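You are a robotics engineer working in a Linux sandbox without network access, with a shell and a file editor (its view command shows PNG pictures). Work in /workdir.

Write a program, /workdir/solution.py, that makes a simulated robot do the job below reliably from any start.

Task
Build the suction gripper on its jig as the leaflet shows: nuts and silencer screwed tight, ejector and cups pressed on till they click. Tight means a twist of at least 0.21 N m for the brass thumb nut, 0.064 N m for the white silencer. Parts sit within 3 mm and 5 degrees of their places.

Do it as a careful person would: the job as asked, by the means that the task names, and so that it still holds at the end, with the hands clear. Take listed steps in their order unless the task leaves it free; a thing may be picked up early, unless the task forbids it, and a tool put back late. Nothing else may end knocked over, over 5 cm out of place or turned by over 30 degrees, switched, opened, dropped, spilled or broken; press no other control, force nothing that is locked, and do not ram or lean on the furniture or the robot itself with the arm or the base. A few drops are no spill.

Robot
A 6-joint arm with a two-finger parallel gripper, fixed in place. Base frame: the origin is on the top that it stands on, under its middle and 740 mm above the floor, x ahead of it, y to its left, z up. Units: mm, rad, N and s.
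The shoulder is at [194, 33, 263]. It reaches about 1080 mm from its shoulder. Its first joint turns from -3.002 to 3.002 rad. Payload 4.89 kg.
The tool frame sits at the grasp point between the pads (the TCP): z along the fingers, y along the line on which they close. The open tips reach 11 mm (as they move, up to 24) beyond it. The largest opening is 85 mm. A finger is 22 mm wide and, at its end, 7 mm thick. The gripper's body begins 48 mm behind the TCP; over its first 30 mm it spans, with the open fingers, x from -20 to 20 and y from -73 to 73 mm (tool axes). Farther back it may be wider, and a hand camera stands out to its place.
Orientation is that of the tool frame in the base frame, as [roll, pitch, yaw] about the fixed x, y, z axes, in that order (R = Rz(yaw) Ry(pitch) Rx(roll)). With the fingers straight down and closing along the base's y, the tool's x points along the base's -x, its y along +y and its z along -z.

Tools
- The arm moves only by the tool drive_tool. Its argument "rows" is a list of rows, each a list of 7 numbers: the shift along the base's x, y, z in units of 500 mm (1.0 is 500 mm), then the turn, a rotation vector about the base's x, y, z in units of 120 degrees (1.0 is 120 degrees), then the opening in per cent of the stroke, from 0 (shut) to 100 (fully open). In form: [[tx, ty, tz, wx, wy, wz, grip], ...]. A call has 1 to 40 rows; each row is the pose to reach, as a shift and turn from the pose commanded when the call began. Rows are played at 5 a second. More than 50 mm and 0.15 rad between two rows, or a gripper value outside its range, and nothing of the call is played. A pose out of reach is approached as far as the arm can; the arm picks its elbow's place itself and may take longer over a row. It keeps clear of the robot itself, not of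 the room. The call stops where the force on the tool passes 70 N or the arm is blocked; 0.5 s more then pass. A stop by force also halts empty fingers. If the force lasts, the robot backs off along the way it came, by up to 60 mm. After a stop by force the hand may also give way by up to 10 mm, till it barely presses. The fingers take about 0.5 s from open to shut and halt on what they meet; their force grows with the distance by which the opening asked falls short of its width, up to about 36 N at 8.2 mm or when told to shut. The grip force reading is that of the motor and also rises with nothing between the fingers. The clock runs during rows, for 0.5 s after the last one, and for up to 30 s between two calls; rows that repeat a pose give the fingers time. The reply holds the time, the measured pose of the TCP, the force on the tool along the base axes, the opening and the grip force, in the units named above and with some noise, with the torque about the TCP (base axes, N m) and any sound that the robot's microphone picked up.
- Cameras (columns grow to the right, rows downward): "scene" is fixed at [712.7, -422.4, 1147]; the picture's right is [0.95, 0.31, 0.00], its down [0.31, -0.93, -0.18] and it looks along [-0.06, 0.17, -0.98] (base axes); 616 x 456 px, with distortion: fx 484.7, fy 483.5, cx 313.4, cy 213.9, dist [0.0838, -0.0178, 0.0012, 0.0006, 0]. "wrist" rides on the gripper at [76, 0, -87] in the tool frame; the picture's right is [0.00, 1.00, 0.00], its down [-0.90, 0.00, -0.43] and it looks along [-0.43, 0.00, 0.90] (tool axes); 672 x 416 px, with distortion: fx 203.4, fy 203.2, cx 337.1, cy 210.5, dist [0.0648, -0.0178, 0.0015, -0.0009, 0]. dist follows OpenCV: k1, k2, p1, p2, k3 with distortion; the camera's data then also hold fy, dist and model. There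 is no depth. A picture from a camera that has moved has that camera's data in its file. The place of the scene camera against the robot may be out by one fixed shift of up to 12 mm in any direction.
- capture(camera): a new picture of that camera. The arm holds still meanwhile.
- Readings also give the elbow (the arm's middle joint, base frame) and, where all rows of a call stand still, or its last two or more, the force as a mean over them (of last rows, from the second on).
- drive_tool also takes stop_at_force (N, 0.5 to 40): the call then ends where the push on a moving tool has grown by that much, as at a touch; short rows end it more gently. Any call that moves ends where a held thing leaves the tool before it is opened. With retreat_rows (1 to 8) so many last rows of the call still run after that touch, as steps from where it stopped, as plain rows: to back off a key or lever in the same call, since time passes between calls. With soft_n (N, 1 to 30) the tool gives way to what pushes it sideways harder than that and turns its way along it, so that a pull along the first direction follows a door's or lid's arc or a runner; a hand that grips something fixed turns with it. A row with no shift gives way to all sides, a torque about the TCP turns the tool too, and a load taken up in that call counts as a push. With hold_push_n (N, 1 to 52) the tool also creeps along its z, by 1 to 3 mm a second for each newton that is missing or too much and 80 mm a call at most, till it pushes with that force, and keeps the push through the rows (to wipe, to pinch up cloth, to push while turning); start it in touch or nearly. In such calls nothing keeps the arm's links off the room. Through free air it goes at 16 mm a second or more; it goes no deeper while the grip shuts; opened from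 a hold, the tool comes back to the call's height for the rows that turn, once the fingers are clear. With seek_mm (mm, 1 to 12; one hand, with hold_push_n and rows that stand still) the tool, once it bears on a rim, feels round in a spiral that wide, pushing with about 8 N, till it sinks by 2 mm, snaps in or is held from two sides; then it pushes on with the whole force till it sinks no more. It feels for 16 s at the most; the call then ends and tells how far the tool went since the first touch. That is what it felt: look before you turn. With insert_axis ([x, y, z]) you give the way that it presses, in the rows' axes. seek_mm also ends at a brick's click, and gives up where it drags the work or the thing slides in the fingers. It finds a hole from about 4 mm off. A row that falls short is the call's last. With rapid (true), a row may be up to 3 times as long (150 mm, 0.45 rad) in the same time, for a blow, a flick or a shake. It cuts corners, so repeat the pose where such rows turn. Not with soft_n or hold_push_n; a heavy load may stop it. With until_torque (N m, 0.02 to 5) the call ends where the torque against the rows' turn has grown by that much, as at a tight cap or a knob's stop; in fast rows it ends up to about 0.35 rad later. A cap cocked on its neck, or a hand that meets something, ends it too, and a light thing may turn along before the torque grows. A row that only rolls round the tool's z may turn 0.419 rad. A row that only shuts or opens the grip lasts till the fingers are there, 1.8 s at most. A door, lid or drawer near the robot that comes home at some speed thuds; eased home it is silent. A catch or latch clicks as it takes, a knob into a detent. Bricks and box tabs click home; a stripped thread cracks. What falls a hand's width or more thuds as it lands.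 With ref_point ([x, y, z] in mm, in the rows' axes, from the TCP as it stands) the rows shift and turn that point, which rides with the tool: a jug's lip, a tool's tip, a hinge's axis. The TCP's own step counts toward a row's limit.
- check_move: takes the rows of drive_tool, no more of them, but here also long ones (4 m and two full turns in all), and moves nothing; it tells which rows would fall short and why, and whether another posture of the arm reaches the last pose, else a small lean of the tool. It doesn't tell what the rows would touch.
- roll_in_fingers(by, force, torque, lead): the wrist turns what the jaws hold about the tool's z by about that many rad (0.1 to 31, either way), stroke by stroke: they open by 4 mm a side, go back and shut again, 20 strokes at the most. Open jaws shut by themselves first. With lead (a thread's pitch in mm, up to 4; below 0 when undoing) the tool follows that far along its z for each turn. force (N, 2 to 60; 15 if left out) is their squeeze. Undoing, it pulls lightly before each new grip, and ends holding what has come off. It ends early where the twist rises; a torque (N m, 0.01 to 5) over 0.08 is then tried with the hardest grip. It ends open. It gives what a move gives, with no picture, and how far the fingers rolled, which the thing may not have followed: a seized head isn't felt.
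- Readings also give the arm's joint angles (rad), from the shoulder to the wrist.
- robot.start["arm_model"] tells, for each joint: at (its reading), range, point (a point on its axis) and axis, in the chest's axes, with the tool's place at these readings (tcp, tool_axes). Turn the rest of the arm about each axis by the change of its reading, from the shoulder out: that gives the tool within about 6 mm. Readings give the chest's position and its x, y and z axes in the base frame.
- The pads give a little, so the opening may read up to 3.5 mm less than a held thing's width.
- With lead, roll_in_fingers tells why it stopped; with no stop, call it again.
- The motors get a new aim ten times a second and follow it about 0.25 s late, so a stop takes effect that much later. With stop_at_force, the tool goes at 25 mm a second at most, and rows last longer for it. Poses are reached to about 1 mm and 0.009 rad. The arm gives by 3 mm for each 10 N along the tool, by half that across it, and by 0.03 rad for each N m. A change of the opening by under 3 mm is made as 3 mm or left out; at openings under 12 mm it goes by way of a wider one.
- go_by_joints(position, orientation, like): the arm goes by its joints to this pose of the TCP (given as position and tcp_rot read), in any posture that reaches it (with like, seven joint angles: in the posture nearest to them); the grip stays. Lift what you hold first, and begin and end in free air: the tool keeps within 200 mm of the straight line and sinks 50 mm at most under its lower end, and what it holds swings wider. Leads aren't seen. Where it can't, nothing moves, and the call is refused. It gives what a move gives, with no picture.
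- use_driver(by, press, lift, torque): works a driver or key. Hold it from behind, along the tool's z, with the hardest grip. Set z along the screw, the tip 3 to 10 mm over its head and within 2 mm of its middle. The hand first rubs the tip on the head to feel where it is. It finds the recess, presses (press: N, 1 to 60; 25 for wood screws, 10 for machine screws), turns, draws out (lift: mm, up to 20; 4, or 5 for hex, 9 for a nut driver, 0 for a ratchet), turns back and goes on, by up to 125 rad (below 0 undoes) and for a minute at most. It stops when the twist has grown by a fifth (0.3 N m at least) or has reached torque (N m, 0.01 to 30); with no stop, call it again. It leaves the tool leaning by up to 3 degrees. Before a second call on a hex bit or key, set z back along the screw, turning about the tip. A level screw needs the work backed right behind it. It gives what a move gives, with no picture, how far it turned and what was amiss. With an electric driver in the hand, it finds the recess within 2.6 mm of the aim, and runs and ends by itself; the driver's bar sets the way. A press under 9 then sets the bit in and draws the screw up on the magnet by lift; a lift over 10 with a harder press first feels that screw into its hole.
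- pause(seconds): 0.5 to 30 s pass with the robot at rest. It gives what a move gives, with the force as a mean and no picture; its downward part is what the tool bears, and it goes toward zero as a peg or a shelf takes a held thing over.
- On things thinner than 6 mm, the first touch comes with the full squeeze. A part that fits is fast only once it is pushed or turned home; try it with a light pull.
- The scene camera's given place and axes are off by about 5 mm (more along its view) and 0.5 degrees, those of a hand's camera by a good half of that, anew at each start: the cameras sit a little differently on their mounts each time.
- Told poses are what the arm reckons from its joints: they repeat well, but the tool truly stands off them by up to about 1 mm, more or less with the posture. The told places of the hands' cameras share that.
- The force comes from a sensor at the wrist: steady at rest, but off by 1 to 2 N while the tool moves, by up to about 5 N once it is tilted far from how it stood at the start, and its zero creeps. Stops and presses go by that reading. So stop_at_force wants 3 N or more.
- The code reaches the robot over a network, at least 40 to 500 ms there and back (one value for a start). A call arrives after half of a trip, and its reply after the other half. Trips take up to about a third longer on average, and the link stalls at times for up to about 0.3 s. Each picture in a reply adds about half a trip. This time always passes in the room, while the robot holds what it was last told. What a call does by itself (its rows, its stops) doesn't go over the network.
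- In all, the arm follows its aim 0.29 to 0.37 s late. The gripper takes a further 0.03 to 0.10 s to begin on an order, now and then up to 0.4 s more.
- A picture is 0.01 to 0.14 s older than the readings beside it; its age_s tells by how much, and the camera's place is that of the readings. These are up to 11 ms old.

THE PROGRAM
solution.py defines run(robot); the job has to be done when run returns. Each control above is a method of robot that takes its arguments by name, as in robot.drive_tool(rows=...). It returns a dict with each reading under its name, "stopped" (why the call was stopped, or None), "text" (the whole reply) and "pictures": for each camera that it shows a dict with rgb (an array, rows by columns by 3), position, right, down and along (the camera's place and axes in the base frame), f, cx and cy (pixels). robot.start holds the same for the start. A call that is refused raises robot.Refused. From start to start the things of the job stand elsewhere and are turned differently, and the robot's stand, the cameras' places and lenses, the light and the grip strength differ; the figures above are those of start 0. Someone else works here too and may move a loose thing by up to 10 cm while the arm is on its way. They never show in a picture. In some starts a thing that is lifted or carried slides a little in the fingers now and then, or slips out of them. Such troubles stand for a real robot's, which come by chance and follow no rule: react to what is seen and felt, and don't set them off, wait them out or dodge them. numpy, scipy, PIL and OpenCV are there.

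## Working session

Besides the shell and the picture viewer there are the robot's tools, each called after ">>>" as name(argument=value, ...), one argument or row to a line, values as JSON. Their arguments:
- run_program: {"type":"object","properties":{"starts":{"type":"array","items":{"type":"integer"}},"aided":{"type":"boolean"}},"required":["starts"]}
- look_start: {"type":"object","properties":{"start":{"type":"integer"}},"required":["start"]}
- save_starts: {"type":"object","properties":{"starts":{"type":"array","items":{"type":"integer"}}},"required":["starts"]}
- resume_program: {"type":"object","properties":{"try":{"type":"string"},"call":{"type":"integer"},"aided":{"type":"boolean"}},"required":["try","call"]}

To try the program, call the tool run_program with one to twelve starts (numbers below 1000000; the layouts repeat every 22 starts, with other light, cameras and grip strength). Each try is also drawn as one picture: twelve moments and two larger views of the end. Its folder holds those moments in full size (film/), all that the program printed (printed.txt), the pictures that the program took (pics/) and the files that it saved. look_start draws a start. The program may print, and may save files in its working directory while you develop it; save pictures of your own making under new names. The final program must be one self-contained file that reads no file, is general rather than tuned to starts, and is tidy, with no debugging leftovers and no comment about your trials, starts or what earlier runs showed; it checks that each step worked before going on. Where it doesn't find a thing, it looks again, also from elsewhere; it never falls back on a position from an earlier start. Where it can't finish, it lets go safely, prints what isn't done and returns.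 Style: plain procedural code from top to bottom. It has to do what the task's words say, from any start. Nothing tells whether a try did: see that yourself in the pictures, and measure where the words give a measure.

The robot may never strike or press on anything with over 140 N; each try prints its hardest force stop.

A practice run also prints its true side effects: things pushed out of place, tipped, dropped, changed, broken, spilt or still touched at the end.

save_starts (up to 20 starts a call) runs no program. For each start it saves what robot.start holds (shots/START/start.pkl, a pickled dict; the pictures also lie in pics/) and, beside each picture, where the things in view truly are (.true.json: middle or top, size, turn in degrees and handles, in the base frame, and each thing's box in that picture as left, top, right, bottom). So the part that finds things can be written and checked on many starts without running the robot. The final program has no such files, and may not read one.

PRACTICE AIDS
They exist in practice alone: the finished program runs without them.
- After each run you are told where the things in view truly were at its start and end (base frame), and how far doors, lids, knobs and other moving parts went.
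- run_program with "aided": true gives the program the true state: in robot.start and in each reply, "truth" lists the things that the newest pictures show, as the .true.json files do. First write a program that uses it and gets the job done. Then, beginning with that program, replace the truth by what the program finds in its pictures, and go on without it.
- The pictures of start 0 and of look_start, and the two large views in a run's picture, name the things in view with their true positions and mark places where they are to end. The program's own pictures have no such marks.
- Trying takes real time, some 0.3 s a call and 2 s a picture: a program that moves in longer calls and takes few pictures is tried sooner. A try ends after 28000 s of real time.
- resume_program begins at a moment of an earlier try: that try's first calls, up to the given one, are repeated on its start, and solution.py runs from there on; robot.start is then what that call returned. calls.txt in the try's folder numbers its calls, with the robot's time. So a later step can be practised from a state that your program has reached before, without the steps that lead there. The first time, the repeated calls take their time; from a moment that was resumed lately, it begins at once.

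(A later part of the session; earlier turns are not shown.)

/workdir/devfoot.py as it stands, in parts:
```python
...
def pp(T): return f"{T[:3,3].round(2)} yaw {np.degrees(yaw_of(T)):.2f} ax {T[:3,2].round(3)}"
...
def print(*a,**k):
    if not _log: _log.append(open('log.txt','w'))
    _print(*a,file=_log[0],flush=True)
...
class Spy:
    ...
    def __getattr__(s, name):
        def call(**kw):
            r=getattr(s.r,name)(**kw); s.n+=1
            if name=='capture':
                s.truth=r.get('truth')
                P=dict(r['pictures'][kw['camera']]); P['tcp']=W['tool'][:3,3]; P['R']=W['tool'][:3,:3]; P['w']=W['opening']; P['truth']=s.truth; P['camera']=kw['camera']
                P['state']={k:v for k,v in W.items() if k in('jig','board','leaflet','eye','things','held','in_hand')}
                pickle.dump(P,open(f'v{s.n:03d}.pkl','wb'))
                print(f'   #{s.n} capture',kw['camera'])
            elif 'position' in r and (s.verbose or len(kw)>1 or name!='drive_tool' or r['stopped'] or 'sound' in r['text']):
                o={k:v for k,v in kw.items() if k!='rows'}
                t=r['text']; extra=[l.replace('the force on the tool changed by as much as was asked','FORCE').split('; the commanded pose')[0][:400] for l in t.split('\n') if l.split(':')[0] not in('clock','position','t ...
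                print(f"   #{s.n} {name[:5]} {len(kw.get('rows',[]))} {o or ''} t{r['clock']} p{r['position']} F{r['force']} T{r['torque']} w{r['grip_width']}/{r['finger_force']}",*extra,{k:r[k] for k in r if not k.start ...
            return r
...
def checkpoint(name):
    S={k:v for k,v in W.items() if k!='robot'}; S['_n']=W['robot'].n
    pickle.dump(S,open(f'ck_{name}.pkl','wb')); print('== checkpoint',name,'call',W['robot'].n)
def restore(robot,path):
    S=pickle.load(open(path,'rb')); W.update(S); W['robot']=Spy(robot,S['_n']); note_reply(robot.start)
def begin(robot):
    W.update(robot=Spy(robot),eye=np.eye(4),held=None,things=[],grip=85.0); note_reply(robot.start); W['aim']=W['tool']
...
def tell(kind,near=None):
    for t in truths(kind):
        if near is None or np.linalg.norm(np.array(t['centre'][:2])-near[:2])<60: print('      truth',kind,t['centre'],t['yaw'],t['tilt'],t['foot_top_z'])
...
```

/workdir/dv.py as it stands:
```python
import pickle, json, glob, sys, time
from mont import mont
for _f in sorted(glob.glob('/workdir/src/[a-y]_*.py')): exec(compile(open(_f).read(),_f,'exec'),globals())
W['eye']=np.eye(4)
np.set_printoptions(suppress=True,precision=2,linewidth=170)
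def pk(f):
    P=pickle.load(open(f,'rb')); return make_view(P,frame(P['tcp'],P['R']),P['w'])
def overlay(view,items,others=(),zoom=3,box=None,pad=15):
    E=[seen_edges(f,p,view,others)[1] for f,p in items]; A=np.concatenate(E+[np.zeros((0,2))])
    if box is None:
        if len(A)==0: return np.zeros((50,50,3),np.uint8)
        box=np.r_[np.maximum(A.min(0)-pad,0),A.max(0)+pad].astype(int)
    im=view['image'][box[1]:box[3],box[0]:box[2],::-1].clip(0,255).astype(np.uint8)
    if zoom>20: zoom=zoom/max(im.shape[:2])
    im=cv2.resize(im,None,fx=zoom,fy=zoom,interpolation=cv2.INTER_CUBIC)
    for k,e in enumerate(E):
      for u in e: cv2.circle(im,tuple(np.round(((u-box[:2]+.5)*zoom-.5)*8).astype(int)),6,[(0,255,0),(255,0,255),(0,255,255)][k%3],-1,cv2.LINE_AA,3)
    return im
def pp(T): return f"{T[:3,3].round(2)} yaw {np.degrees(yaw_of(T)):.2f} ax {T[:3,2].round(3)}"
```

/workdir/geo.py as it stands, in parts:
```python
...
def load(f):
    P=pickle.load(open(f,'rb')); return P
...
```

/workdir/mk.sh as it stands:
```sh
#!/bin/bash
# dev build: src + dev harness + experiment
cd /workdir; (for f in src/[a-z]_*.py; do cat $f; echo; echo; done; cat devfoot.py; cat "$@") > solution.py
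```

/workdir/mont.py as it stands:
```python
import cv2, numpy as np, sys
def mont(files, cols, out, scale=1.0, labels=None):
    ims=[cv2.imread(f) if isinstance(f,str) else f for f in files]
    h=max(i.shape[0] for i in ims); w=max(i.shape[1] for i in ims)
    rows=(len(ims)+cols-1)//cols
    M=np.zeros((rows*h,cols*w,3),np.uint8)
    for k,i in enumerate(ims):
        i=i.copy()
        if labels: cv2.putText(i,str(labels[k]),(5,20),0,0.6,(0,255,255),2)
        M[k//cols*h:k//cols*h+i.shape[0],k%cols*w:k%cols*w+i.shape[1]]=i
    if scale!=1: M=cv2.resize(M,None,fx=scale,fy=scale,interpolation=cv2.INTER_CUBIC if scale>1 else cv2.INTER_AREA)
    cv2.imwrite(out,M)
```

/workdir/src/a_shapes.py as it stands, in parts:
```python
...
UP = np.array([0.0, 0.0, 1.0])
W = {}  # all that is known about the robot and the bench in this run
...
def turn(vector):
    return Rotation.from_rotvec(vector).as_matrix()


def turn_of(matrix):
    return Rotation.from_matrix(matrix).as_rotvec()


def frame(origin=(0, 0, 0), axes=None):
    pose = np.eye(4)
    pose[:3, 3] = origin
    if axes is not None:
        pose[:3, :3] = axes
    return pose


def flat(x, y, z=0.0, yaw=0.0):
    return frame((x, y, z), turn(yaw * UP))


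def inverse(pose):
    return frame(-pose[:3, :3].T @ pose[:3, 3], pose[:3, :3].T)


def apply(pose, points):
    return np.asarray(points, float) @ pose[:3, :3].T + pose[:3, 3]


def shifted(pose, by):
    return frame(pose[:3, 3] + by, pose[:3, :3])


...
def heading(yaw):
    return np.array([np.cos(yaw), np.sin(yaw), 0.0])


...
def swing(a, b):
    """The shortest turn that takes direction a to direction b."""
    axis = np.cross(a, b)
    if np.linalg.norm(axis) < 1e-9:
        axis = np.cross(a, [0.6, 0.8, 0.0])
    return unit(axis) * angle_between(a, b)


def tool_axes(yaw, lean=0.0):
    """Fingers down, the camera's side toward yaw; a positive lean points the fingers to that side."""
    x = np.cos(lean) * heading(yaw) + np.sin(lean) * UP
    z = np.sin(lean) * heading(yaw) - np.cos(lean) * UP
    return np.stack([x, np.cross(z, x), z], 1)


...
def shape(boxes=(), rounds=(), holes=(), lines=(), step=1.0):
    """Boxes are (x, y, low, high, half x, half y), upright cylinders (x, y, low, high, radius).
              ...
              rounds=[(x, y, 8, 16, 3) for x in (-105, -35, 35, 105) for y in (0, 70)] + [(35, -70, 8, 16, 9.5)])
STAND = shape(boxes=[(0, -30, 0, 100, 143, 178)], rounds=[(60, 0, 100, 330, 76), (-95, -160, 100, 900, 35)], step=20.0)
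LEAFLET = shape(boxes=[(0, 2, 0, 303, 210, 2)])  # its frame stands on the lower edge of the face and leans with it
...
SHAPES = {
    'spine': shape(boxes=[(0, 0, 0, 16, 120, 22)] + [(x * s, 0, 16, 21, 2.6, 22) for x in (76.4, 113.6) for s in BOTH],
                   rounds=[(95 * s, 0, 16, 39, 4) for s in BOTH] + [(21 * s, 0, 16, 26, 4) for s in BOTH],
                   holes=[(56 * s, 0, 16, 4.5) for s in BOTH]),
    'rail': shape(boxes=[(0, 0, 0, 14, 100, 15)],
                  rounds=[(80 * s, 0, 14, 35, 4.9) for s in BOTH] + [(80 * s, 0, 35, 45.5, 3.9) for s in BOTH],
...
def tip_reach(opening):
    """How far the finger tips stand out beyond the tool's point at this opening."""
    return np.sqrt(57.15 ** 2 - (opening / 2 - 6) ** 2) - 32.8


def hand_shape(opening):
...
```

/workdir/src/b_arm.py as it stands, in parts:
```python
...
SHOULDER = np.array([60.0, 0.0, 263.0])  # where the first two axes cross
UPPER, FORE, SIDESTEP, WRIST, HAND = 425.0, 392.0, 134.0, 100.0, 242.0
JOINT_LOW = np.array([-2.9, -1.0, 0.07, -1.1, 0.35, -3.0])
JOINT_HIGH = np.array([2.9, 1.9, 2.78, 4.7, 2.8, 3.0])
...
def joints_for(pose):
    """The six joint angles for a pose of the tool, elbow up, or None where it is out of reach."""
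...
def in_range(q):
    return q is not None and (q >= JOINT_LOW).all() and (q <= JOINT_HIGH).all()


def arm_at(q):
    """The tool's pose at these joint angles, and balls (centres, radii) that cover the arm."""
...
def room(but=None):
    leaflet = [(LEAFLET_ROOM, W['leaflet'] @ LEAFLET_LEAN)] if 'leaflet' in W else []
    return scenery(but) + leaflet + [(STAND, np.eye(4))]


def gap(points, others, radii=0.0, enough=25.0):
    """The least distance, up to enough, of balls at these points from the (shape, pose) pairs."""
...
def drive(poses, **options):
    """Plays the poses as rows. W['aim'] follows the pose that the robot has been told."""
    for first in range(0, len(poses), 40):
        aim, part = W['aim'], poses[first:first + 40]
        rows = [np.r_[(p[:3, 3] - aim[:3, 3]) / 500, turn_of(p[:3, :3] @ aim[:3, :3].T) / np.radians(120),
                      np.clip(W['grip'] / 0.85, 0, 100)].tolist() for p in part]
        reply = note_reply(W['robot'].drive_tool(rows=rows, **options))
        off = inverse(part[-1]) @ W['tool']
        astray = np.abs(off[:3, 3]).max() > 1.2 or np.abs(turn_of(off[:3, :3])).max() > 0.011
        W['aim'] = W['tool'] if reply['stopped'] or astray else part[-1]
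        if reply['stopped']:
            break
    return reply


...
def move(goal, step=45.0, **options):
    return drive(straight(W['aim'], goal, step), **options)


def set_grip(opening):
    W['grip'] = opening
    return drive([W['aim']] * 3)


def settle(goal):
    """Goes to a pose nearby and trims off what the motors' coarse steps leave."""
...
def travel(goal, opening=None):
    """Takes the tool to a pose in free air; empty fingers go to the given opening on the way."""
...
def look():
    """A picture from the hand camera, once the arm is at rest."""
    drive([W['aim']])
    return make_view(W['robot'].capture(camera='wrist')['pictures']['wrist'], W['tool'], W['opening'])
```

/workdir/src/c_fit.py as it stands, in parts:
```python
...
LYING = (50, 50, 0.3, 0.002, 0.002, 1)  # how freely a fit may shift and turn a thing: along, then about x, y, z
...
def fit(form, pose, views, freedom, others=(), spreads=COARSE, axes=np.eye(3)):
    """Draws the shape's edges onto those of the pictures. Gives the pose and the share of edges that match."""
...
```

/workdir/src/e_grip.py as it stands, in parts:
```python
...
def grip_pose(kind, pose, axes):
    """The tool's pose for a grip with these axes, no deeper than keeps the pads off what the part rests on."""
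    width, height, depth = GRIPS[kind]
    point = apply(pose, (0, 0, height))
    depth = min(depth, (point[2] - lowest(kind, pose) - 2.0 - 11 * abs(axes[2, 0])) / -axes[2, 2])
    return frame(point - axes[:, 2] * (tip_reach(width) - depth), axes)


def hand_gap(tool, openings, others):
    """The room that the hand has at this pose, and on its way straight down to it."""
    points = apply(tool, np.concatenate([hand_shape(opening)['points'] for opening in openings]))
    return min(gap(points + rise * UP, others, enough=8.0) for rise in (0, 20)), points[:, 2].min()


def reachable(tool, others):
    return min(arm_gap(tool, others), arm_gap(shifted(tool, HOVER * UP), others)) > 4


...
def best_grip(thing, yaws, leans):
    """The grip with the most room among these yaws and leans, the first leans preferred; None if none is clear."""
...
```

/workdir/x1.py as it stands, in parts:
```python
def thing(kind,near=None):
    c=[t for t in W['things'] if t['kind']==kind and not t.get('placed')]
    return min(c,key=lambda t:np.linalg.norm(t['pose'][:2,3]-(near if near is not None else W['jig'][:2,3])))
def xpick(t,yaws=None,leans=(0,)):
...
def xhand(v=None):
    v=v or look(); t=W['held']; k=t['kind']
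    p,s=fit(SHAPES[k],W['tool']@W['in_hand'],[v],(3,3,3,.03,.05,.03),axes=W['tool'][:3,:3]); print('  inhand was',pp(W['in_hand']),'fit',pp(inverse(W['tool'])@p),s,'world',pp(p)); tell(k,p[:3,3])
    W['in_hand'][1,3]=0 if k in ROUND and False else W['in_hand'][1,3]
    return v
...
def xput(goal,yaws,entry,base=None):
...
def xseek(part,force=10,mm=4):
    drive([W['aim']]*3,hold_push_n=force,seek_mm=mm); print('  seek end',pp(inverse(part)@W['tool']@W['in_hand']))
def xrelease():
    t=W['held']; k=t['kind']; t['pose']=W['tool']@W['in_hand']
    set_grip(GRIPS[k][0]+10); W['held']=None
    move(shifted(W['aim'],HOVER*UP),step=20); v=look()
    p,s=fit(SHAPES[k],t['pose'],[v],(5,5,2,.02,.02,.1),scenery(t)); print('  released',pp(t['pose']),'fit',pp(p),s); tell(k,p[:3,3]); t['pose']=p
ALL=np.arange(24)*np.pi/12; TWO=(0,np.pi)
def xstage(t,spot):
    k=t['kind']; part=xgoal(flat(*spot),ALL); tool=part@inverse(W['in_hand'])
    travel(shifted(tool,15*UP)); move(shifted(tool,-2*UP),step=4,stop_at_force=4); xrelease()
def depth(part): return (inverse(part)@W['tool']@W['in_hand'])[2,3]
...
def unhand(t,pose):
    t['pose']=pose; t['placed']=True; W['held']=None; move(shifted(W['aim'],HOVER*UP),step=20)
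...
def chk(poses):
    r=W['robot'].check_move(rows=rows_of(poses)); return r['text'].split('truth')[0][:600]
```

```bash
cd /workdir && cut -c1-630 $(ls -d runs/*/ | tail -1)log.txt | grep -v 'capture wrist'
```

```text
   #153 drive 17  t383.6 p[97.0, -356.0, 131.8] F[0.5, -0.2, -0.4] T[0.01, 0.05, 0.02] w42.0/0.0 out of reach, approached as far as the arm can: row 16 (row 16: the arm would meet the robot's body; short by 6.0 mm and 0.052 rad) {'out of reach, approached as far as the arm can': "row 16 (row 16: the arm would meet the robot's body; short by 6.0 mm and 0.052 rad)"}
   #154 drive 1  t384.5 p[97.1, -356.0, 131.8] F[0.2, -0.6, 0.2] T[0.07, 0.01, 0.02] w42.0/0.0 out of reach, approached as far as the arm can: row 1 (row 1: the arm would meet the robot's body; short by 6.0 mm and 0.052 rad) {'out of reach, approached as far as the arm can': "row 1 (row 1: the arm would meet the robot's body; short by 6.0 mm and 0.052 rad)"}
-4 would fall short: row 1, 2, 3, 4, 5, 6, 7 (row 1: the arm would meet the robot's body; short by 22.0 mm and 0.052 rad; no clear posture reaches the last pose from here; it does with the tool turned by [0.262, -0.017, 0.0] rad about the base axes)
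   #156 drive 2  t385.5 p[97.3, -356.2, 129.6] F[0.0, -0.2, 0.1] T[0.04, -0.01, 0.02] w42.0/0.1 out of reach, approached as far as the arm can: row 1 (row 1: the arm would meet the robot's body; short by 24.0 mm and 0.017 rad) {'out of reach, approached as far as the arm can': "row 1 (row 1: the arm would meet the robot's body; short by 24.0 mm and 0.017 rad)"}
[-1.852, 0.002, 0.0, 2.506, 2.505, 1.569, 1.314]
   #157 drive 2  t386.5 p[97.3, -356.2, 129.7] F[-0.4, -0.1, 0.0] T[0.01, -0.08, 0.01] w42.0/0.0 out of reach, approached as far as the arm can: row 1 (row 1: the arm would meet the robot's body; short by 35.0 mm and 0.017 rad) {'out of reach, approached as far as the arm can': "row 1 (row 1: the arm would meet the robot's body; short by 35.0 mm and 0.017 rad)"}
[-1.852, 0.002, 0.0, 2.506, 2.505, 1.569, 1.314]
   #158 drive 2  t387.4 p[97.3, -356.2, 129.7] F[-0.3, -0.1, -0.4] T[0.01, -0.05, 0.02] w42.0/0.1 out of reach, approached as far as the arm can: row 1 (row 1: the arm would meet the robot's body; short by 40.0 mm and 0.017 rad) {'out of reach, approached as far as the arm can': "row 1 (row 1: the arm would meet the robot's body; short by 40.0 mm and 0.017 rad)"}
[-1.852, 0.002, 0.0, 2.506, 2.505, 1.569, 1.314]
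   #159 drive 2  t388.4 p[97.3, -356.2, 129.7] F[-0.4, 0.1, 0.1] T[-0.02, -0.07, 0.02] w42.0/0.0 out of reach, approached as far as the arm can: row 1 (row 1: the arm would meet the robot's body; short by 45.0 mm and 0.017 rad) {'out of reach, approached as far as the arm can': "row 1 (row 1: the arm would meet the robot's body; short by 45.0 mm and 0.017 rad)"}
[-1.852, 0.002, 0.0, 2.506, 2.505, 1.569, 1.314]
   #160 drive 1  t389.3 p[97.3, -356.2, 129.7] F[-0.2, -0.3, 0.1] T[0.05, -0.05, 0.01] w42.0/0.1 out of reach, approached as far as the arm can: row 1 (row 1: the arm would meet the robot's body; short by 6.0 mm and 0.052 rad) {'out of reach, approached as far as the arm can': "row 1 (row 1: the arm would meet the robot's body; short by 6.0 mm and 0.052 rad)"}
   #161 drive 25  t390.4 p[97.3, -356.2, 129.7] F[-0.2, -0.2, 0.0] T[0.03, -0.04, 0.02] w42.0/0.0 out of reach, approached as far as the arm can: row 1 (row 1: the arm would meet the robot's body; short by 0.0 mm and 0.122 rad) {'out of reach, approached as far as the arm can': "row 1 (row 1: the arm would meet the robot's body; short by 0.0 mm and 0.122 rad)"}
   #162 drive 24  t391.4 p[97.3, -356.2, 129.7] F[-0.1, -0.1, 0.1] T[0.02, -0.02, 0.02] w42.0/0.0 out of reach, approached as far as the arm can: row 1 (row 1: the arm would meet the robot's body; short by 0.0 mm and 0.122 rad) {'out of reach, approached as far as the arm can': "row 1 (row 1: the arm would meet the robot's body; short by 0.0 mm and 0.122 rad)"}
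176 would fall short: row 1, 2, 3, 4, 5, 6, 7 (row 1: the arm would meet the robot's body; short by 20.0 mm and 3.089 rad; no clear posture reaches the last pose from here; it does with the tool turned by [-0.175, 0.192, 0.0] rad about the base axes)
   #164 drive 24  t392.4 p[97.3, -356.2, 129.7] F[0.0, 0.2, 0.0] T[-0.02, -0.02, 0.01] w42.0/0.0 out of reach, approached as far as the arm can: row 1 (row 1: the arm would meet the robot's body; short by 2.0 mm and 0.122 rad) {'out of reach, approached as far as the arm can': "row 1 (row 1: the arm would meet the robot's body; short by 2.0 mm and 0.122 rad)"}
[-1.852, 0.002, 0.0, 2.506, 2.505, 1.569, 1.314]
   #165 drive 24  t393.3 p[97.3, -356.2, 129.7] F[-0.4, -0.2, 0.2] T[0.02, -0.07, 0.02] w42.0/0.1 out of reach, approached as far as the arm can: row 1 (row 1: the arm would meet the robot's body; short by 3.0 mm and 0.122 rad) {'out of reach, approached as far as the arm can': "row 1 (row 1: the arm would meet the robot's body; short by 3.0 mm and 0.122 rad)"}
[-1.852, 0.002, 0.0, 2.506, 2.505, 1.569, 1.314]
   #166 drive 24  t394.3 p[97.3, -356.2, 129.7] F[0.0, -0.2, -0.2] T[0.03, -0.02, 0.02] w42.0/0.1 out of reach, approached as far as the arm can: row 1 (row 1: the arm would meet the robot's body; short by 3.0 mm and 0.122 rad) {'out of reach, approached as far as the arm can': "row 1 (row 1: the arm would meet the robot's body; short by 3.0 mm and 0.122 rad)"}
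[-1.852, 0.002, 0.0, 2.506, 2.505, 1.569, 1.314]
   #167 drive 24  t395.4 p[97.3, -356.2, 129.7] F[-0.1, -0.2, -0.1] T[0.03, -0.02, 0.01] w42.0/0.0 out of reach, approached as far as the arm can: row 1 (row 1: the arm would meet the robot's body; short by 4.0 mm and 0.122 rad) {'out of reach, approached as far as the arm can': "row 1 (row 1: the arm would meet the robot's body; short by 4.0 mm and 0.122 rad)"}
[-1.852, 0.002, 0.0, 2.506, 2.505, 1.569, 1.314]
   #168 drive 24  t396.3 p[97.3, -356.2, 129.7] F[-0.5, -0.2, 0.2] T[0.02, -0.08, 0.01] w42.0/0.1 out of reach, approached as far as the arm can: row 1 (row 1: the arm would meet the robot's body; short by 0.0 mm and 0.122 rad) {'out of reach, approached as far as the arm can': "row 1 (row 1: the arm would meet the robot's body; short by 0.0 mm and 0.122 rad)"}
```

```bash
cd /workdir && cat > x6.py <<'E'
import re
def run(robot):
    begin(robot); travel(frame((520,-100,200),tool_axes(0.0)))
    rng=np.random.default_rng(1); out=[]
    while len(out)<420:
        az=rng.uniform(-2.1,1.9); z=rng.choice([28,40,80,130,200]); lean=rng.choice([0,0,0.2,0.4,0.6,0.8]); side=rng.choice([0,1]); 
        yaw=az+(rng.uniform(-3,3) if lean==0 else rng.uniform(-.7,.7)+np.pi*side)
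        R=tool_axes(yaw,lean*(1 if side else -1))
        P=[frame(SHOULDER*(1,0,0)+r*heading(az)+z*UP,R) for r in np.arange(480,90,-12)]
        if not in_range(joints_for(P[0])): continue
        a=joints_for(W['aim']); b=joints_for(P[0]); lead=[arm_at(q)[0] for q in np.linspace(a,b,8)[1:-1]]
        try: t=chk(lead+P)
        except robot.Refused as e: print('refused',e); continue
        m=re.search(r'row (\d+)',t); n=int(m.group(1))-1-6 if m and 'short' in t else 99
        out.append((az,z,lean,side,yaw,P,n,t))
    pickle.dump(out,open('probe.pkl','wb'))
E
./mk.sh x1.py x6.py
```

```text
(no output)
```

>>> resume_program(
  try="007_start11",
  call=1,
)

```text
start 11: the program ran to its end; ended at 36 s after 421 calls; force stops 0; side effects: none; picture: runs/015_start11/film.png
truly, at the start (base frame, mm): gripper spine middle [395.0, -554.0, 20.0], turned 169.0 degrees; black cup rail middle [299.0, -235.0, 23.0], turned -168.0 degrees; yellow buffer sleeve middle [882.0, -475.0, 19.0], turned -155.0 degrees; yellow buffer sleeve middle [780.0, -303.0, 19.0], turned 92.0 degrees; black cup rail middle [200.0, -324.0, 23.0], turned -2.0 degrees; yellow buffer sleeve middle [569.0, -509.0, 11.0], turned 154.0 degrees; yellow buffer sleeve middle [834.0, -437.0, 19.0], turned 10.0 degrees; brass thumb nut middle [431.0, -303.0, 18.0], turned -37.0 degrees; blue suction cup middle [894.0, -157.0, 17.0], turned -2.0 degrees; blue suction cup middle [787.0, -531.0, 17.0], turned -78.0 degrees; brass thumb nut middle [440.0, -405.0, 18.0], turned -115.0 degrees; blue suction cup middle [700.0, -413.0, 25.0], turned 133.0 degrees; blue suction cup middle [680.0, -237.0, 17.0], turned 150.0 degrees; red vacuum ejector middle [92.0, -354.0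, 13.0], turned -4.0 degrees; white silencer middle [582.0, -415.0, 21.0], turned -144.0 degrees; leaflet middle [621.0, -93.0, 133.0], turned 0.0 degrees
truly, at the end (base frame, mm): gripper spine middle [395.0, -554.0, 20.0], turned 169.0 degrees; black cup rail middle [299.0, -235.0, 23.0], turned -168.0 degrees; yellow buffer sleeve middle [882.0, -475.0, 19.0], turned -155.0 degrees; yellow buffer sleeve middle [780.0, -303.0, 19.0], turned 92.0 degrees; black cup rail middle [200.0, -324.0, 23.0], turned -2.0 degrees; yellow buffer sleeve middle [569.0, -509.0, 11.0], turned 154.0 degrees; yellow buffer sleeve middle [834.0, -437.0, 19.0], turned 10.0 degrees; brass thumb nut middle [431.0, -303.0, 18.0], turned -37.0 degrees; blue suction cup middle [894.0, -157.0, 17.0], turned -2.0 degrees; blue suction cup middle [787.0, -531.0, 17.0], turned -78.0 degrees; brass thumb nut middle [440.0, -405.0, 18.0], turned -115.0 degrees; blue suction cup middle [700.0, -413.0, 25.0], turned 133.0 degrees; blue suction cup middle [680.0, -237.0, 17.0], turned 150.0 degrees; red vacuum ejector middle [92.0, -354.0, 13.0], turned -4.0 degrees; white silencer middle [582.0, -415.0, 21.0], turned -144.0 degrees; leaflet middle [630.0, -68.0, 133.0], turned -5.0 degrees
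```

```bash
cd /workdir && cat > t3.py <<'E'
from dv import *
import re,collections
D=pickle.load(open('runs/015_start11/probe.pkl','rb'))
print(collections.Counter(re.sub(r'[-\d.]+','#',(re.search(r'\(row \d+: (.*?);',d[7]) or [0,d[7][:30]])[1]) for d in D))
print(sum(d[6]<=0 for d in D))
POLE=shape(rounds=[(-95,-160,100,900,35)],step=50); PLATE=shape(boxes=[(0,-30,0,100,143,178)],step=50); BASE=shape(rounds=[(60,0,100,330,76)],step=50)
rows=[]
for az,z,lean,side,yaw,P,n,t in D:
    if n<=0 or n==99: continue
    why=re.search(r'\(row \d+: (.*?);',t)[1]
    T=P[n]; q=joints_for(T)
    if q is None: rows.append((why,az,z,lean,side,None)); continue
    _,c,r=arm_at(q); h=apply(T,hand_shape(42)['points'])
    g=[min(gap(c[19:],[(f,np.eye(4))],r[19:],200),999) for f in (POLE,PLATE,BASE)]+[gap(h,[(f,np.eye(4))],0,200) for f in (POLE,PLATE,BASE)]
    up=c[:19]; hs=np.linalg.norm(h[:,None]-c[None,:38],axis=2)-r[:38]
    ws=np.linalg.norm(c[38:,None]-c[None,:19],axis=2)-r[:19]-r[38:,None]
    rows.append((why[-12:],round(az,1),z,lean,side,480-12*n,q.round(2),np.round(g).astype(int),round(hs[:,:19].min()),round(hs[:,24:].min()),round(ws.min())))
rows.sort(key=lambda r:(r[0],r[1]))
import sys
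for r in rows[::5]: print(*r)
E
python3 t3.py
```

```text
Counter({"the arm would meet the robot's body": 249, 'joint # at its end (# is at the shoulder)': 171})
203
robot's body -1.8 200 0.8 0 432 [-1.92  0.43  1.71  1.41  1.92  2.78] [  7 200 200 200 200 200] 330 76 279
robot's body -1.7 200 0.2 0 384 [-1.97 -0.01  2.21  2.02  1.64  2.78] [ 12 200 199 182 178 200] 270 86 204
robot's body -1.6 40 0.0 1 468 [-1.91  0.47  2.26  2.73  1.57  0.57] [  5 170 189 200 191 200] 312 89 194
robot's body -1.5 130 0.6 1 420 [-1.9   0.39  1.95  1.74  1.49  0.12] [ 15 200 200 200 182 200] 283 92 255
robot's body -1.5 80 0.2 0 312 [-1.86  0.14  2.54  2.51  1.68  2.55] [ 15 168 101 158  75 200] 208 84 113
robot's body -1.4 80 0.2 1 228 [-1.95 -0.08  2.76  2.48  1.62 -0.23] [ 15 125  19 105  -3  75] 67 87 37
robot's body -1.4 200 0.2 1 168 [-2.06 -0.81  2.65  1.7   1.71 -0.75] [ 71 200  77  81  76  13] 22 81 82
robot's body -1.3 40 0.8 0 204 [-1.43  0.41  2.5   2.23  2.03  2.64] [ 91  81 124 159 -30 115] 187 72 126
robot's body -1.2 200 0.4 0 144 [-1.85 -0.67  2.6   1.59  1.78  2.63] [ 50 200  85 105  75  49] 20 81 98
robot's body -1.1 200 0.6 1 120 [-1.89 -0.56  2.58  1.45  1.78 -0.31] [ 29 200  89 109  75  12] 8 81 97
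robot's body -1.1 40 0.0 0 276 [-1.6   0.27  2.8   3.07  1.57 -0.72] [ 57  93  20 174  26 101] 131 89 22
robot's body -1.0 80 0.4 1 240 [-1.39  0.07  2.59  2.28  1.71 -0.33] [105 138  84 200  12 108] 111 83 98
robot's body -1.0 200 0.8 0 96 [-1.11 -0.47  2.62  1.53  2.11  2.52] [124 200  69 151  77 -14] 9 70 93
robot's body -0.9 28 0.8 0 144 [-1.05  0.42  2.65  2.39  2.02  2.65] [153 101  79 200 -20  73] 150 73 76
robot's body -0.9 28 0.8 0 180 [-1.19  0.43  2.53  2.24  1.95  2.74] [132  96 116 200 -13 109] 181 75 116
robot's body -0.9 28 0.0 1 276 [-1.39  0.35  2.8   3.15  1.57 -0.97] [ 87 102  21 200  18 109] 144 89 21
robot's body -0.8 40 0.6 0 156 [-1.14  0.25  2.73  2.5   1.93  2.56] [121 104  41 200  -8  75] 129 75 46
robot's body -0.7 200 0.4 1 144 [-1.1  -0.74  2.66  1.72  1.92 -1.03] [116 200  68 179  79  20] 17 57 78
robot's body -0.7 40 0.6 0 168 [-1.17  0.25  2.68  2.38  1.83  2.75] [118 110  60 200   5  97] 143 79 66
robot's body -0.6 130 0.8 1 108 [-1.24 -0.14  2.65  1.75  1.85 -0.28] [117 141  58 177   7   4] 18 78 81
robot's body -0.6 40 0.8 0 96 [-0.72  0.36  2.8   2.51  2.08  2.57] [178 103  22 200 -26  27] 107 71 22
robot's body -0.5 130 0.4 0 132 [-0.96 -0.56  2.8   1.97  1.87  2.33] [127 182   5 200  19  31] 26 77 26
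robot's body -0.5 80 0.6 0 144 [-0.66  0.01  2.78  2.37  2.02  2.37] [135 154  12 200  20  42] 86 73 29
robot's body -0.4 40 0.8 0 96 [-0.52  0.37  2.81  2.55  2.1   2.54] [199 106  18 200 -23  24] 106 71 18
robot's body -0.3 80 0.4 1 168 [-1.04 -0.17  2.79  2.23  1.65 -0.18] [129 152   3 200  34  40] 23 86 26
robot's body -0.2 200 0.8 1 108 [-0.7  -0.35  2.54  1.44  1.9  -0.34] [152 200 100 200  77  10] 17 70 115
robot's body -0.1 200 0.8 1 120 [-0.84 -0.34  2.52  1.4   1.78 -0.2 ] [152 200 106 200  78  12] 21 81 116
robot's body -0.1 40 0.0 1 276 [-0.56  0.27  2.8   3.07  1.57  0.34] [180 139  20 200 125 135] 117 89 22
robot's body -0.0 28 0.0 1 276 [-0.51  0.35  2.8   3.15  1.57  0.63] [200 128  21 200 125 132] 134 89 21
robot's body 0.1 28 0.4 0 192 [-0.19  0.31  2.79  2.85  1.88  2.28] [200 140  24 200  62  91] 136 77 23
robot's body 0.1 200 0.4 0 144 [-0.45 -0.67  2.62  1.63  1.83  2.46] [142 200  81 200  91  46] 20 79 94
robot's body 0.3 40 0.8 0 108 [-0.09  0.33  2.72  2.34  1.96  2.74] [200 110  49 200 -13  48] 119 75 50
robot's body 0.5 200 0.8 0 96 [ 0.18 -0.42  2.58  1.48  2.02  2.65] [ 41 200  82 200  77  -9] 5 73 102
robot's body 0.6 80 0.2 0 216 [ 0.14 -0.1   2.8   2.56  1.71  2.38] [102 153   6 200  40 118] 107 83 23
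robot's body 0.6 200 0.6 1 132 [-0.29 -0.53  2.56  1.45  1.71 -0.21] [127 200  94 200  79  24] 16 83 102
robot's body 0.8 28 0.6 0 156 [0.57 0.36 2.77 2.7  2.   2.4 ] [200  68  33 200 -25  65] 132 73 32
robot's body 0.9 200 0.0 1 204 [ 0.17 -0.88  2.69  1.81  1.57  1.79] [ 61 200  67 200  80  79] 23 89 68
robot's body 1.2 80 0.0 1 264 [ 0.72 -0.03  2.81  2.77  1.57  2.25] [115 150   4 200  82 150] 124 89 19
robot's body 1.2 80 0.0 1 264 [ 0.63 -0.03  2.81  2.77  1.57  1.13] [116 147   4 200  33 121] 120 89 19
robot's body 1.4 28 0.4 0 180 [0.86 0.25 2.79 2.69 1.77 2.65] [200  95  23 200   5  99] 131 81 26
robot's body 1.5 40 0.0 0 276 [0.99 0.27 2.8  3.07 1.57 1.75] [200 134  20 200  66 138] 143 89 22
robot's body 1.7 80 0.6 0 144 [ 1.22 -0.    2.72  2.18  1.85  2.71] [108 120  36 200 -31  58] 97 78 54
robot's body 1.8 80 0.8 0 156 [1.46 0.19 2.57 2.03 1.92 2.78] [163 122  92 200 -27  61] 129 76 104
robot's body 1.9 28 0.2 0 228 [1.46 0.3  2.81 2.99 1.73 2.23] [200  99  17 200  12 122] 134 82 17
```

```bash
cd /workdir && python3 - <<'E'
s=open('src/a_shapes.py').read()
s=s.replace("(-95, -160, 100, 900, 35)]","(-95, -160, 100, 900, 54)]")
open('src/a_shapes.py','w').write(s)
s=open('src/b_arm.py').read()
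s=s.replace("JOINT_LOW = np.array([-2.9, -1.0,","JOINT_LOW = np.array([-2.9, -0.5,")
open('src/b_arm.py','w').write(s)
s=open('devfoot.py').read()
s=s.replace("if not k.startswith('stopped') and","if not k.startswith(('stopped','out of','fingers','strokes','the tool went')) and").replace("or 'sound' in r['text']","or 'sound' in r['text'] or 'out of reach' in r['text']")
open('devfoot.py','w').write(s)
E
cat > x5.py <<'E'
def run(robot):
    restore(robot,'/workdir/runs/011_start11/ck_tight.pkl')
    W['robot'].verbose=False
    sp=[t for t in W['things'] if t['kind']=='spine'][0]
    unhand(W['held'],sp['pose']@flat(95,0,30))
    t=thing('ejector'); xpick(t,leans=(0,.2,-.2,.35,-.35,.5,-.5)); xstage(t,(230,-480,0)); xpick(t)
    part=xput(sp['pose']@flat(0,0,16),TWO,10,(SHAPES['spine'],sp['pose'])); checkpoint('ej_on')
    W['robot'].verbose=True
    for i in range(12):
        move(shifted(W['aim'],-1.5*UP)); print('   depth',depth(part))
        if W['reply']['force'][2]>40: break
    look(); tell('ejector'); checkpoint('ej_pressed')
E
./mk.sh x1.py x5.py
```

```text
(no output)
```

>>> resume_program(
  try="011_start11",
  call=151,
  aided=true,
)

```text
start 11: the program ran to its end; ended at 426 s after 44 calls; force stops 0; side effects: sg ejector is still touched; picture: runs/016_start11/film.png
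truly, at the start (base frame, mm): gripper spine middle [395.0, -554.0, 20.0], turned 169.0 degrees; black cup rail middle [299.0, -235.0, 23.0], turned -168.0 degrees; yellow buffer sleeve middle [882.0, -475.0, 19.0], turned -155.0 degrees; yellow buffer sleeve middle [780.0, -303.0, 19.0], turned 92.0 degrees; black cup rail middle [200.0, -324.0, 23.0], turned -2.0 degrees; yellow buffer sleeve middle [569.0, -509.0, 11.0], turned 154.0 degrees; yellow buffer sleeve middle [834.0, -437.0, 19.0], turned 10.0 degrees; brass thumb nut middle [431.0, -303.0, 18.0], turned -37.0 degrees; blue suction cup middle [894.0, -157.0, 17.0], turned -2.0 degrees; blue suction cup middle [787.0, -531.0, 17.0], turned -78.0 degrees; brass thumb nut middle [440.0, -405.0, 18.0], turned -115.0 degrees; blue suction cup middle [700.0, -413.0, 25.0], turned 133.0 degrees; blue suction cup middle [680.0, -237.0, 17.0], turned 150.0 degrees; red vacuum ejector middle [92.0, -354.0, 13.0], turned -4.0 degrees; white silencer middle [582.0, -415.0, 21.0], turned -144.0 degrees; leaflet middle [621.0, -93.0, 133.0], turned 0.0 degrees
truly, at the end (base frame, mm): gripper spine middle [500.0, -360.0, 60.0], turned -180.0 degrees; black cup rail middle [595.0, -359.0, 79.0], turned -179.0 degrees; yellow buffer sleeve middle [882.0, -475.0, 19.0], turned -155.0 degrees; yellow buffer sleeve middle [780.0, -303.0, 19.0], turned 92.0 degrees; black cup rail middle [405.0, -360.0, 79.0], turned 0.0 degrees; yellow buffer sleeve middle [569.0, -509.0, 11.0], turned 154.0 degrees; yellow buffer sleeve middle [834.0, -437.0, 19.0], turned 10.0 degrees; brass thumb nut middle [341.0, -540.0, 8.0], turned -65.0 degrees; blue suction cup middle [894.0, -157.0, 17.0], turned -2.0 degrees; blue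 suction cup middle [787.0, -531.0, 17.0], turned -78.0 degrees; brass thumb nut middle [405.0, -361.0, 78.0], turned -130.0 degrees; blue suction cup middle [700.0, -413.0, 25.0], turned 133.0 degrees; blue suction cup middle [680.0, -237.0, 17.0], turned 150.0 degrees; red vacuum ejector middle [500.0, -360.0, 69.0], turned 1.0 degrees; white silencer middle [497.0, -541.0, 11.0], turned -149.0 degrees; leaflet middle [621.0, -93.0, 133.0], turned 0.0 degrees
```

```bash
cd /workdir && cut -c1-330 $(ls -d runs/*/ | tail -1)log.txt | grep -v 'capture wrist'
```

```text
PICK ejector [  92. -354.    0.] yaw -4.00 ax [0. 0. 1.] grip [  95.1  -354.22   30.33] yaw 176.00 ax [-0.2   0.01 -0.98]
  fit [  92.44 -354.4     0.07] yaw -4.15 ax [-0. -0.  1.] 0.8516986960093436
      truth ejector [92.0, -354.0, 13.0] -4.0 0 [0.0, 26.0]
   #157 drive 3 {'stop_at_force': 6} t385.7 p[95.1, -354.8, 30.5] F[-0.1, -0.5, -0.6] T[0.05, 0.01, 0.01] w42.0/0.0 
  at [  95.1 -354.8   30.5] yaw 176.01 ax [-0.2   0.01 -0.98] want [  95.54 -354.62   30.39] yaw 175.85 ax [-0.2   0.01 -0.98]
  inhand was [-3.47  0.42 30.35] yaw -179.91 ax [ 0.2  -0.   -0.98] fit [-3.18 -0.12 30.12] yaw 179.37 ax [ 0.2  -0.   -0.98] 0.797919888572368 world [  92.27 -354.72   50.35] yaw -3.45 ax [ 0. -0.  1.]
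      truth ejector [92.0, -354.0, 63.0] -4.0 0 [50.0, 76.0]
  goal score 5.998449239267963
   #163 drive 5 {'stop_at_force': 4} t393.9 p[232.4, -479.9, 30.7] F[-0.6, -0.3, 0.2] T[0.02, -0.11, 0.01] w30.0/42.6 stopped in row 5: FORCE 
  released [ 229.68 -480.35    0.27] yaw 14.68 ax [0. 0. 1.] fit [ 229.28 -481.25    0.32] yaw 15.16 ax [0.01 0.   1.  ] 0.8379560755232667
      truth ejector [229.0, -481.0, 13.0] 15.0 0 [0.0, 26.0]
PICK ejector [ 229.28 -481.25    0.32] yaw 15.16 ax [0.01 0.   1.  ] grip [ 229.42 -481.21   30.95] yaw -164.84 ax [-0. -0. -1.]
  fit [ 228.98 -481.34    0.37] yaw 15.25 ax [0.01 0.   1.  ] 0.8249949026495801
      truth ejector [229.0, -481.0, 13.0] 15.0 0 [0.0, 26.0]
   #172 drive 3 {'stop_at_force': 6} t402.8 p[229.6, -481.0, 31.0] F[-0.6, -0.3, -0.2] T[0.04, -0.09, 0.01] w40.3/0.2 
  at [ 229.6 -481.    31. ] yaw -164.44 ax [ 0.  0. -1.] want [ 229.11 -481.31   31.  ] yaw -164.75 ax [ 0.  0. -1.]
  inhand was [ 0.69 -0.18 30.53] yaw -179.69 ax [-0.01  0.   -1.  ] fit [ 0.3   0.02 30.85] yaw 179.64 ax [-0.01 -0.   -1.  ] 0.835779528387031 world [ 229.46 -480.83   50.55] yaw 15.93 ax [0.01 0.   1.  ]
      truth ejector [229.0, -481.0, 63.0] 16.0 0 [50.0, 76.0]
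  goal score 5.91691102015295
PUT ejector [ 500.42 -360.83   56.34] yaw 0.28 ax [0. 0. 1.]
  inhand was [ 0.69 -0.18 30.53] yaw -179.69 ax [-0.01  0.   -1.  ] fit [-0.23 -0.21 31.07] yaw 179.76 ax [ 0.01 -0.   -1.  ] 0.8354452767133516 world [ 501.48 -360.01   95.93] yaw 1.02 ax [-0.01 -0.    1.  ]
      truth ejector [501.0, -360.0, 109.0] 1.0 0 [96.0, 122.0]
  base [ 500.36 -360.89   40.34] yaw -179.72 ax [0. 0. 1.] -> [ 500.12 -360.46   40.12] yaw -179.38 ax [0. 0. 1.] 0.4693738910222033
  off [ 0.41 -0.24 14.35] yaw 0.36 ax [-0.  0.  1.]
   #181 drive 4 {'stop_at_force': 5} t413.0 p[500.4, -360.1, 97.2] F[0.1, -0.1, -0.9] T[0.02, 0.01, 0.0] w30.0/42.9 stopped in row 3: FORCE 
  end [-0.28 -0.05 10.55] yaw 0.25 ax [-0. -0.  1.]
== checkpoint ej_on call 181
   #182 drive 1  t414.0 p[500.3, -360.2, 97.0] F[-0.5, 0.2, 1.4] T[0.0, 0.09, 0.0] w30.0/42.8 
   depth 10.347541316034846
   #183 drive 1  t414.9 p[500.5, -360.2, 96.9] F[-3.4, 0.9, 5.4] T[0.05, 0.22, -0.02] w30.0/43.3 
   depth 10.24965088244447
   #184 drive 1  t415.9 p[500.4, -360.2, 96.9] F[-1.6, 2.2, 9.7] T[0.1, 0.25, -0.05] w30.0/43.0 
   depth 10.249300497302713
   #185 drive 1  t416.8 p[500.4, -360.2, 96.8] F[-2.1, 2.7, 12.6] T[0.16, 0.25, -0.06] w30.0/42.5 
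   depth 10.149305178446657
   #186 drive 1  t417.8 p[500.4, -360.2, 96.8] F[-3.4, 3.9, 17.6] T[0.19, 0.24, -0.08] w30.0/43.6 
   depth 10.149305178446657
   #187 drive 1  t418.8 p[500.4, -360.2, 96.7] F[-7.1, 4.2, 20.5] T[0.21, 0.25, -0.09] w30.0/42.7 
   depth 10.050127215546087
   #188 drive 1  t419.7 p[500.3, -360.2, 96.7] F[-8.0, 5.5, 25.4] T[0.24, 0.29, -0.14] w30.0/43.1 
   depth 10.04978094752629
   #189 drive 1  t420.7 p[500.3, -359.8, 86.7] F[-4.6, 1.1, 5.1] T[0.14, 0.08, -0.01] w30.0/42.6 heard: snap {'heard': 'snap'}
   depth 0.04958159355133063
   #190 drive 1  t421.6 p[500.3, -359.8, 86.7] F[-5.4, 1.4, 10.0] T[0.16, 0.13, -0.01] w30.0/42.7 
   depth 0.04958159355133063
   #191 drive 1  t422.6 p[500.3, -359.8, 86.7] F[-6.1, 1.9, 12.5] T[0.17, 0.11, -0.02] w30.0/42.9 
   depth 0.049851872087320004
   #192 drive 1  t423.5 p[500.3, -359.8, 86.7] F[-3.7, 3.5, 17.4] T[0.16, 0.17, -0.02] w30.0/42.0 
   depth 0.049851872087320004
   #193 drive 1  t424.4 p[500.3, -359.8, 86.7] F[-7.3, 4.2, 19.9] T[0.13, 0.18, -0.01] w30.0/42.7 
   depth 0.049851872087320004
   #194 drive 1  t425.4 p[500.3, -359.8, 86.7] F[-7.5, 4.0, 20.1] T[0.16, 0.15, 0.0] w30.0/42.4 
      truth ejector [500.0, -360.0, 69.0] 1.0 0 [56.0, 82.0]
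== checkpoint ej_pressed call 195
```

```bash
cd /workdir && python3 - <<'E'
s=open('src/b_arm.py').read()
s=s.replace("""        astray = np.abs(off[:3, 3]).max() > 1.2 or np.abs(turn_of(off[:3, :3])).max() > 0.011
""","""        astray = np.abs(off[:3, 3]).max() > 1.2 or np.abs(turn_of(off[:3, :3])).max() > 0.011
""")
open('src/b_arm.py','w').write(s)
E
cat >> x1.py <<'E'
def unload(zero=0):
    for i in range(5):
        f=W['reply']['force'][2]-zero
        if f<2.5: break
        move(shifted(W['aim'],0.28*f*UP))
    W['aim']=W['tool']
E
cat > x5.py <<'E'
def run(robot):
    restore(robot,'/workdir/runs/016_start11/ck_ej_pressed.pkl')
    sp=[t for t in W['things'] if t['kind']=='spine'][0]
    ej=W['held']; unload(); W['robot'].verbose=False; xrelease(); ej['placed']=True
    t=thing('silencer'); a=np.arctan2(t['pose'][1,2],t['pose'][0,2])
    g=best_grip(t,[a+np.pi],[0.85])
    if g is None: g=best_grip(t,[a],[-0.85])
    print(pp(g),joints_for(g))
    travel(shifted(g,50*UP),36); v=look(); p,s=fit(SHAPES['silencer'],t['pose'],[v],LYING); print(pp(t['pose']),pp(p),s); tell('silencer')
    g=p@inverse(t['pose'])@g; t['pose']=p
    settle(shifted(g,20*UP)); move(shifted(W['aim'],-20*UP),step=8,stop_at_force=5); W['robot'].verbose=True; set_grip(0); W['robot'].verbose=False
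    W['held']=t; W['in_hand']=inverse(W['tool'])@p; move(shifted(W['aim'],50*UP),step=20); v=xhand()
    p,s=fit(SHAPES['silencer'],W['tool']@W['in_hand'],[v],(1,1,1,.03,.05,.03),axes=W['tool'][:3,:3]); W['in_hand']=inverse(W['tool'])@p; W['in_hand'][1,3]-=apply(W['in_hand'],(0,0,21))[1]
    checkpoint('sil_held')
    part=xput(ej['pose']@flat(0,0,18),ALL,8,(SHAPES['ejector'],ej['pose'])); checkpoint('sil_on')
    W['robot'].verbose=True
    if depth(part)>7: xseek(part,5,3); unload()
    look(); tell('silencer')
    xrelease(); checkpoint('sil_stands')
E
./mk.sh x1.py x5.py
```

```text
(no output)
```

>>> resume_program(
  try="016_start11",
  call=195,
  aided=true,
)

```text
start 11: the program crashed; ended at 431 s after 6 calls; force stops 0; side effects: none; picture: runs/017_start11/film.png
truly, at the start (base frame, mm): gripper spine middle [395.0, -554.0, 20.0], turned 169.0 degrees; black cup rail middle [299.0, -235.0, 23.0], turned -168.0 degrees; yellow buffer sleeve middle [882.0, -475.0, 19.0], turned -155.0 degrees; yellow buffer sleeve middle [780.0, -303.0, 19.0], turned 92.0 degrees; black cup rail middle [200.0, -324.0, 23.0], turned -2.0 degrees; yellow buffer sleeve middle [569.0, -509.0, 11.0], turned 154.0 degrees; yellow buffer sleeve middle [834.0, -437.0, 19.0], turned 10.0 degrees; brass thumb nut middle [431.0, -303.0, 18.0], turned -37.0 degrees; blue suction cup middle [894.0, -157.0, 17.0], turned -2.0 degrees; blue suction cup middle [787.0, -531.0, 17.0], turned -78.0 degrees; brass thumb nut middle [440.0, -405.0, 18.0], turned -115.0 degrees; blue suction cup middle [700.0, -413.0, 25.0], turned 133.0 degrees; blue suction cup middle [680.0, -237.0, 17.0], turned 150.0 degrees; red vacuum ejector middle [92.0, -354.0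, 13.0], turned -4.0 degrees; white silencer middle [582.0, -415.0, 21.0], turned -144.0 degrees; leaflet middle [621.0, -93.0, 133.0], turned 0.0 degrees
truly, at the end (base frame, mm): gripper spine middle [500.0, -360.0, 60.0], turned -180.0 degrees; black cup rail middle [595.0, -359.0, 79.0], turned -179.0 degrees; yellow buffer sleeve middle [882.0, -475.0, 19.0], turned -155.0 degrees; yellow buffer sleeve middle [780.0, -303.0, 19.0], turned 92.0 degrees; black cup rail middle [405.0, -360.0, 79.0], turned 0.0 degrees; yellow buffer sleeve middle [569.0, -509.0, 11.0], turned 154.0 degrees; yellow buffer sleeve middle [834.0, -437.0, 19.0], turned 10.0 degrees; brass thumb nut middle [341.0, -540.0, 8.0], turned -65.0 degrees; blue suction cup middle [894.0, -157.0, 17.0], turned -2.0 degrees; blue suction cup middle [787.0, -531.0, 17.0], turned -78.0 degrees; brass thumb nut middle [405.0, -361.0, 78.0], turned -130.0 degrees; blue suction cup middle [700.0, -413.0, 25.0], turned 133.0 degrees; blue suction cup middle [680.0, -237.0, 17.0], turned 150.0 degrees; red vacuum ejector middle [500.0, -360.0, 69.0], turned 1.0 degrees; white silencer middle [497.0, -541.0, 11.0], turned -149.0 degrees; leaflet middle [621.0, -93.0, 133.0], turned 0.0 degrees
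Traceback (most recent call last):
  File "solution.py", line 754, in run
    print(pp(g),joints_for(g))
          ~~^^^
  File "solution.py", line 638, in pp
    def pp(T): return f"{T[:3,3].round(2)} yaw {np.degrees(yaw_of(T)):.2f} ax {T[:3,2].round(3)}"
                         ~^^^^^^
TypeError: 'NoneType' object is not subscriptable
```

```bash
cd /workdir && cut -c1-330 $(ls -d runs/*/ | tail -1)log.txt | grep -v 'capture wrist'
```

```text
  released [ 499.74 -360.31   56.37] yaw 0.81 ax [0.01 0.   1.  ] fit [ 500.7  -360.44   56.18] yaw 1.32 ax [-0. -0.  1.] 0.9120320623996607
      truth ejector [500.0, -360.0, 69.0] 1.0 0 [56.0, 82.0]
```

```bash
cd /workdir && cat > t3.py <<'E'
from dv import *
W.update(things=[],held=None,aim=frame((500,-300,200),tool_axes(0)))
for r in (400,550,700,850):
  print('r',r)
  for lean in (.95,.85,.75,.65,-.65,-.75,-.85):
    line=''
    for da in np.arange(-180,180,10):
        az=-0.6; yaw=az+np.radians(da)
        fingers=yaw if lean>0 else yaw+np.pi
        pose=frame(SHOULDER*(1,0,0)+r*heading(az)+11*UP,turn(swing(UP,-heading(fingers))))@frame((0,0,-21))
        g=grip_pose('silencer',pose,tool_axes(yaw,lean)); q=joints_for(g)
        if q is None: line+='N'
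        elif not in_range(q): line+=str(1+int(np.argmax((q<JOINT_LOW)|(q>JOINT_HIGH))))
        elif not reachable(g,room()): line+='a'
        elif hand_gap(g,(22,34),room())[1]<.5: line+='h'
        else: line+='.'
    print(f'{lean:5}',line, (inverse(g)@pose@frame((0,0,21)))[:3,3], tip_reach(22))
E
python3 t3.py
```

```text
r 400
 0.95 ...............4444433a............. [ 0.   -0.   24.06] 24.130857186590823
 0.85 ...............a444333a............. [ 0.    0.   23.03] 24.130857186590823
 0.75 ...............a644333.............. [ 0.   -0.   22.09] 24.130857186590823
 0.65 ................6a333a.............. [ 0.  -0.  21.2] 24.130857186590823
-0.65 333a...........666................aa [-0.    0.   21.19] 24.130857186590823
-0.75 4333...........666...............aa4 [-0.   -0.   22.08] 24.130857186590823
-0.85 4333a..........666...............a44 [-0.    0.   23.02] 24.130857186590823
r 550
 0.95 ................66aaaa.............. [-0.   -0.   24.06] 24.130857186590823
 0.85 ................66aaa............... [-0.   -0.   23.03] 24.130857186590823
 0.75 ................66.................. [ 0.    0.   22.09] 24.130857186590823
 0.65 ................66.................. [ 0.  -0.  21.2] 24.130857186590823
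-0.65 ................66.................. [-0.   -0.   21.19] 24.130857186590823
-0.75 ................666................. [ 0.   -0.   22.08] 24.130857186590823
-0.85 aaa............6666................. [ 0.   -0.   23.02] 24.130857186590823
r 700
 0.95 NNNN............66...............NNN [-0.   -0.   24.06] 24.130857186590823
 0.85 NN...............6.................N [-0.    0.   23.03] 24.130857186590823
 0.75 .................6.................. [-0.    0.   22.09] 24.130857186590823
 0.65 .................6.................. [-0.   0.  21.2] 24.130857186590823
-0.65 ................666................. [ 0.   -0.   21.19] 24.130857186590823
-0.75 ................666................. [ 0.   -0.   22.08] 24.130857186590823
-0.85 ................6NNN................ [-0.   -0.   23.02] 24.130857186590823
r 850
 0.95 NNNNNNNN.........66.........NNNNNNNN [-0.   -0.   24.06] 24.130857186590823
 0.85 NNNNNNNN.........66..........NNNNNNN [-0.    0.   23.03] 24.130857186590823
 0.75 NNNNNNNN.........6...........NNNNNNN [ 0.    0.   22.09] 24.130857186590823
 0.65 NNNNNNN..........6...........aNNNNNN [-0.   0.  21.2] 24.130857186590823
-0.65 ...........aNNNNNNNNNNNNN........... [ 0.   -0.   21.19] 24.130857186590823
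-0.75 ...........NNNNNNNNNNNNNNN.......... [ 0.   -0.   22.08] 24.130857186590823
-0.85 ...........NNNNNNNNNNNNNNN.......... [ 0.   -0.   23.02] 24.130857186590823
```

```bash
cd /workdir && sed -i 's/\[a+np.pi\],\[0.85\]/[a+np.pi],[0.77]/' x5.py && ./mk.sh x1.py x5.py
```

```text
(no output)
```

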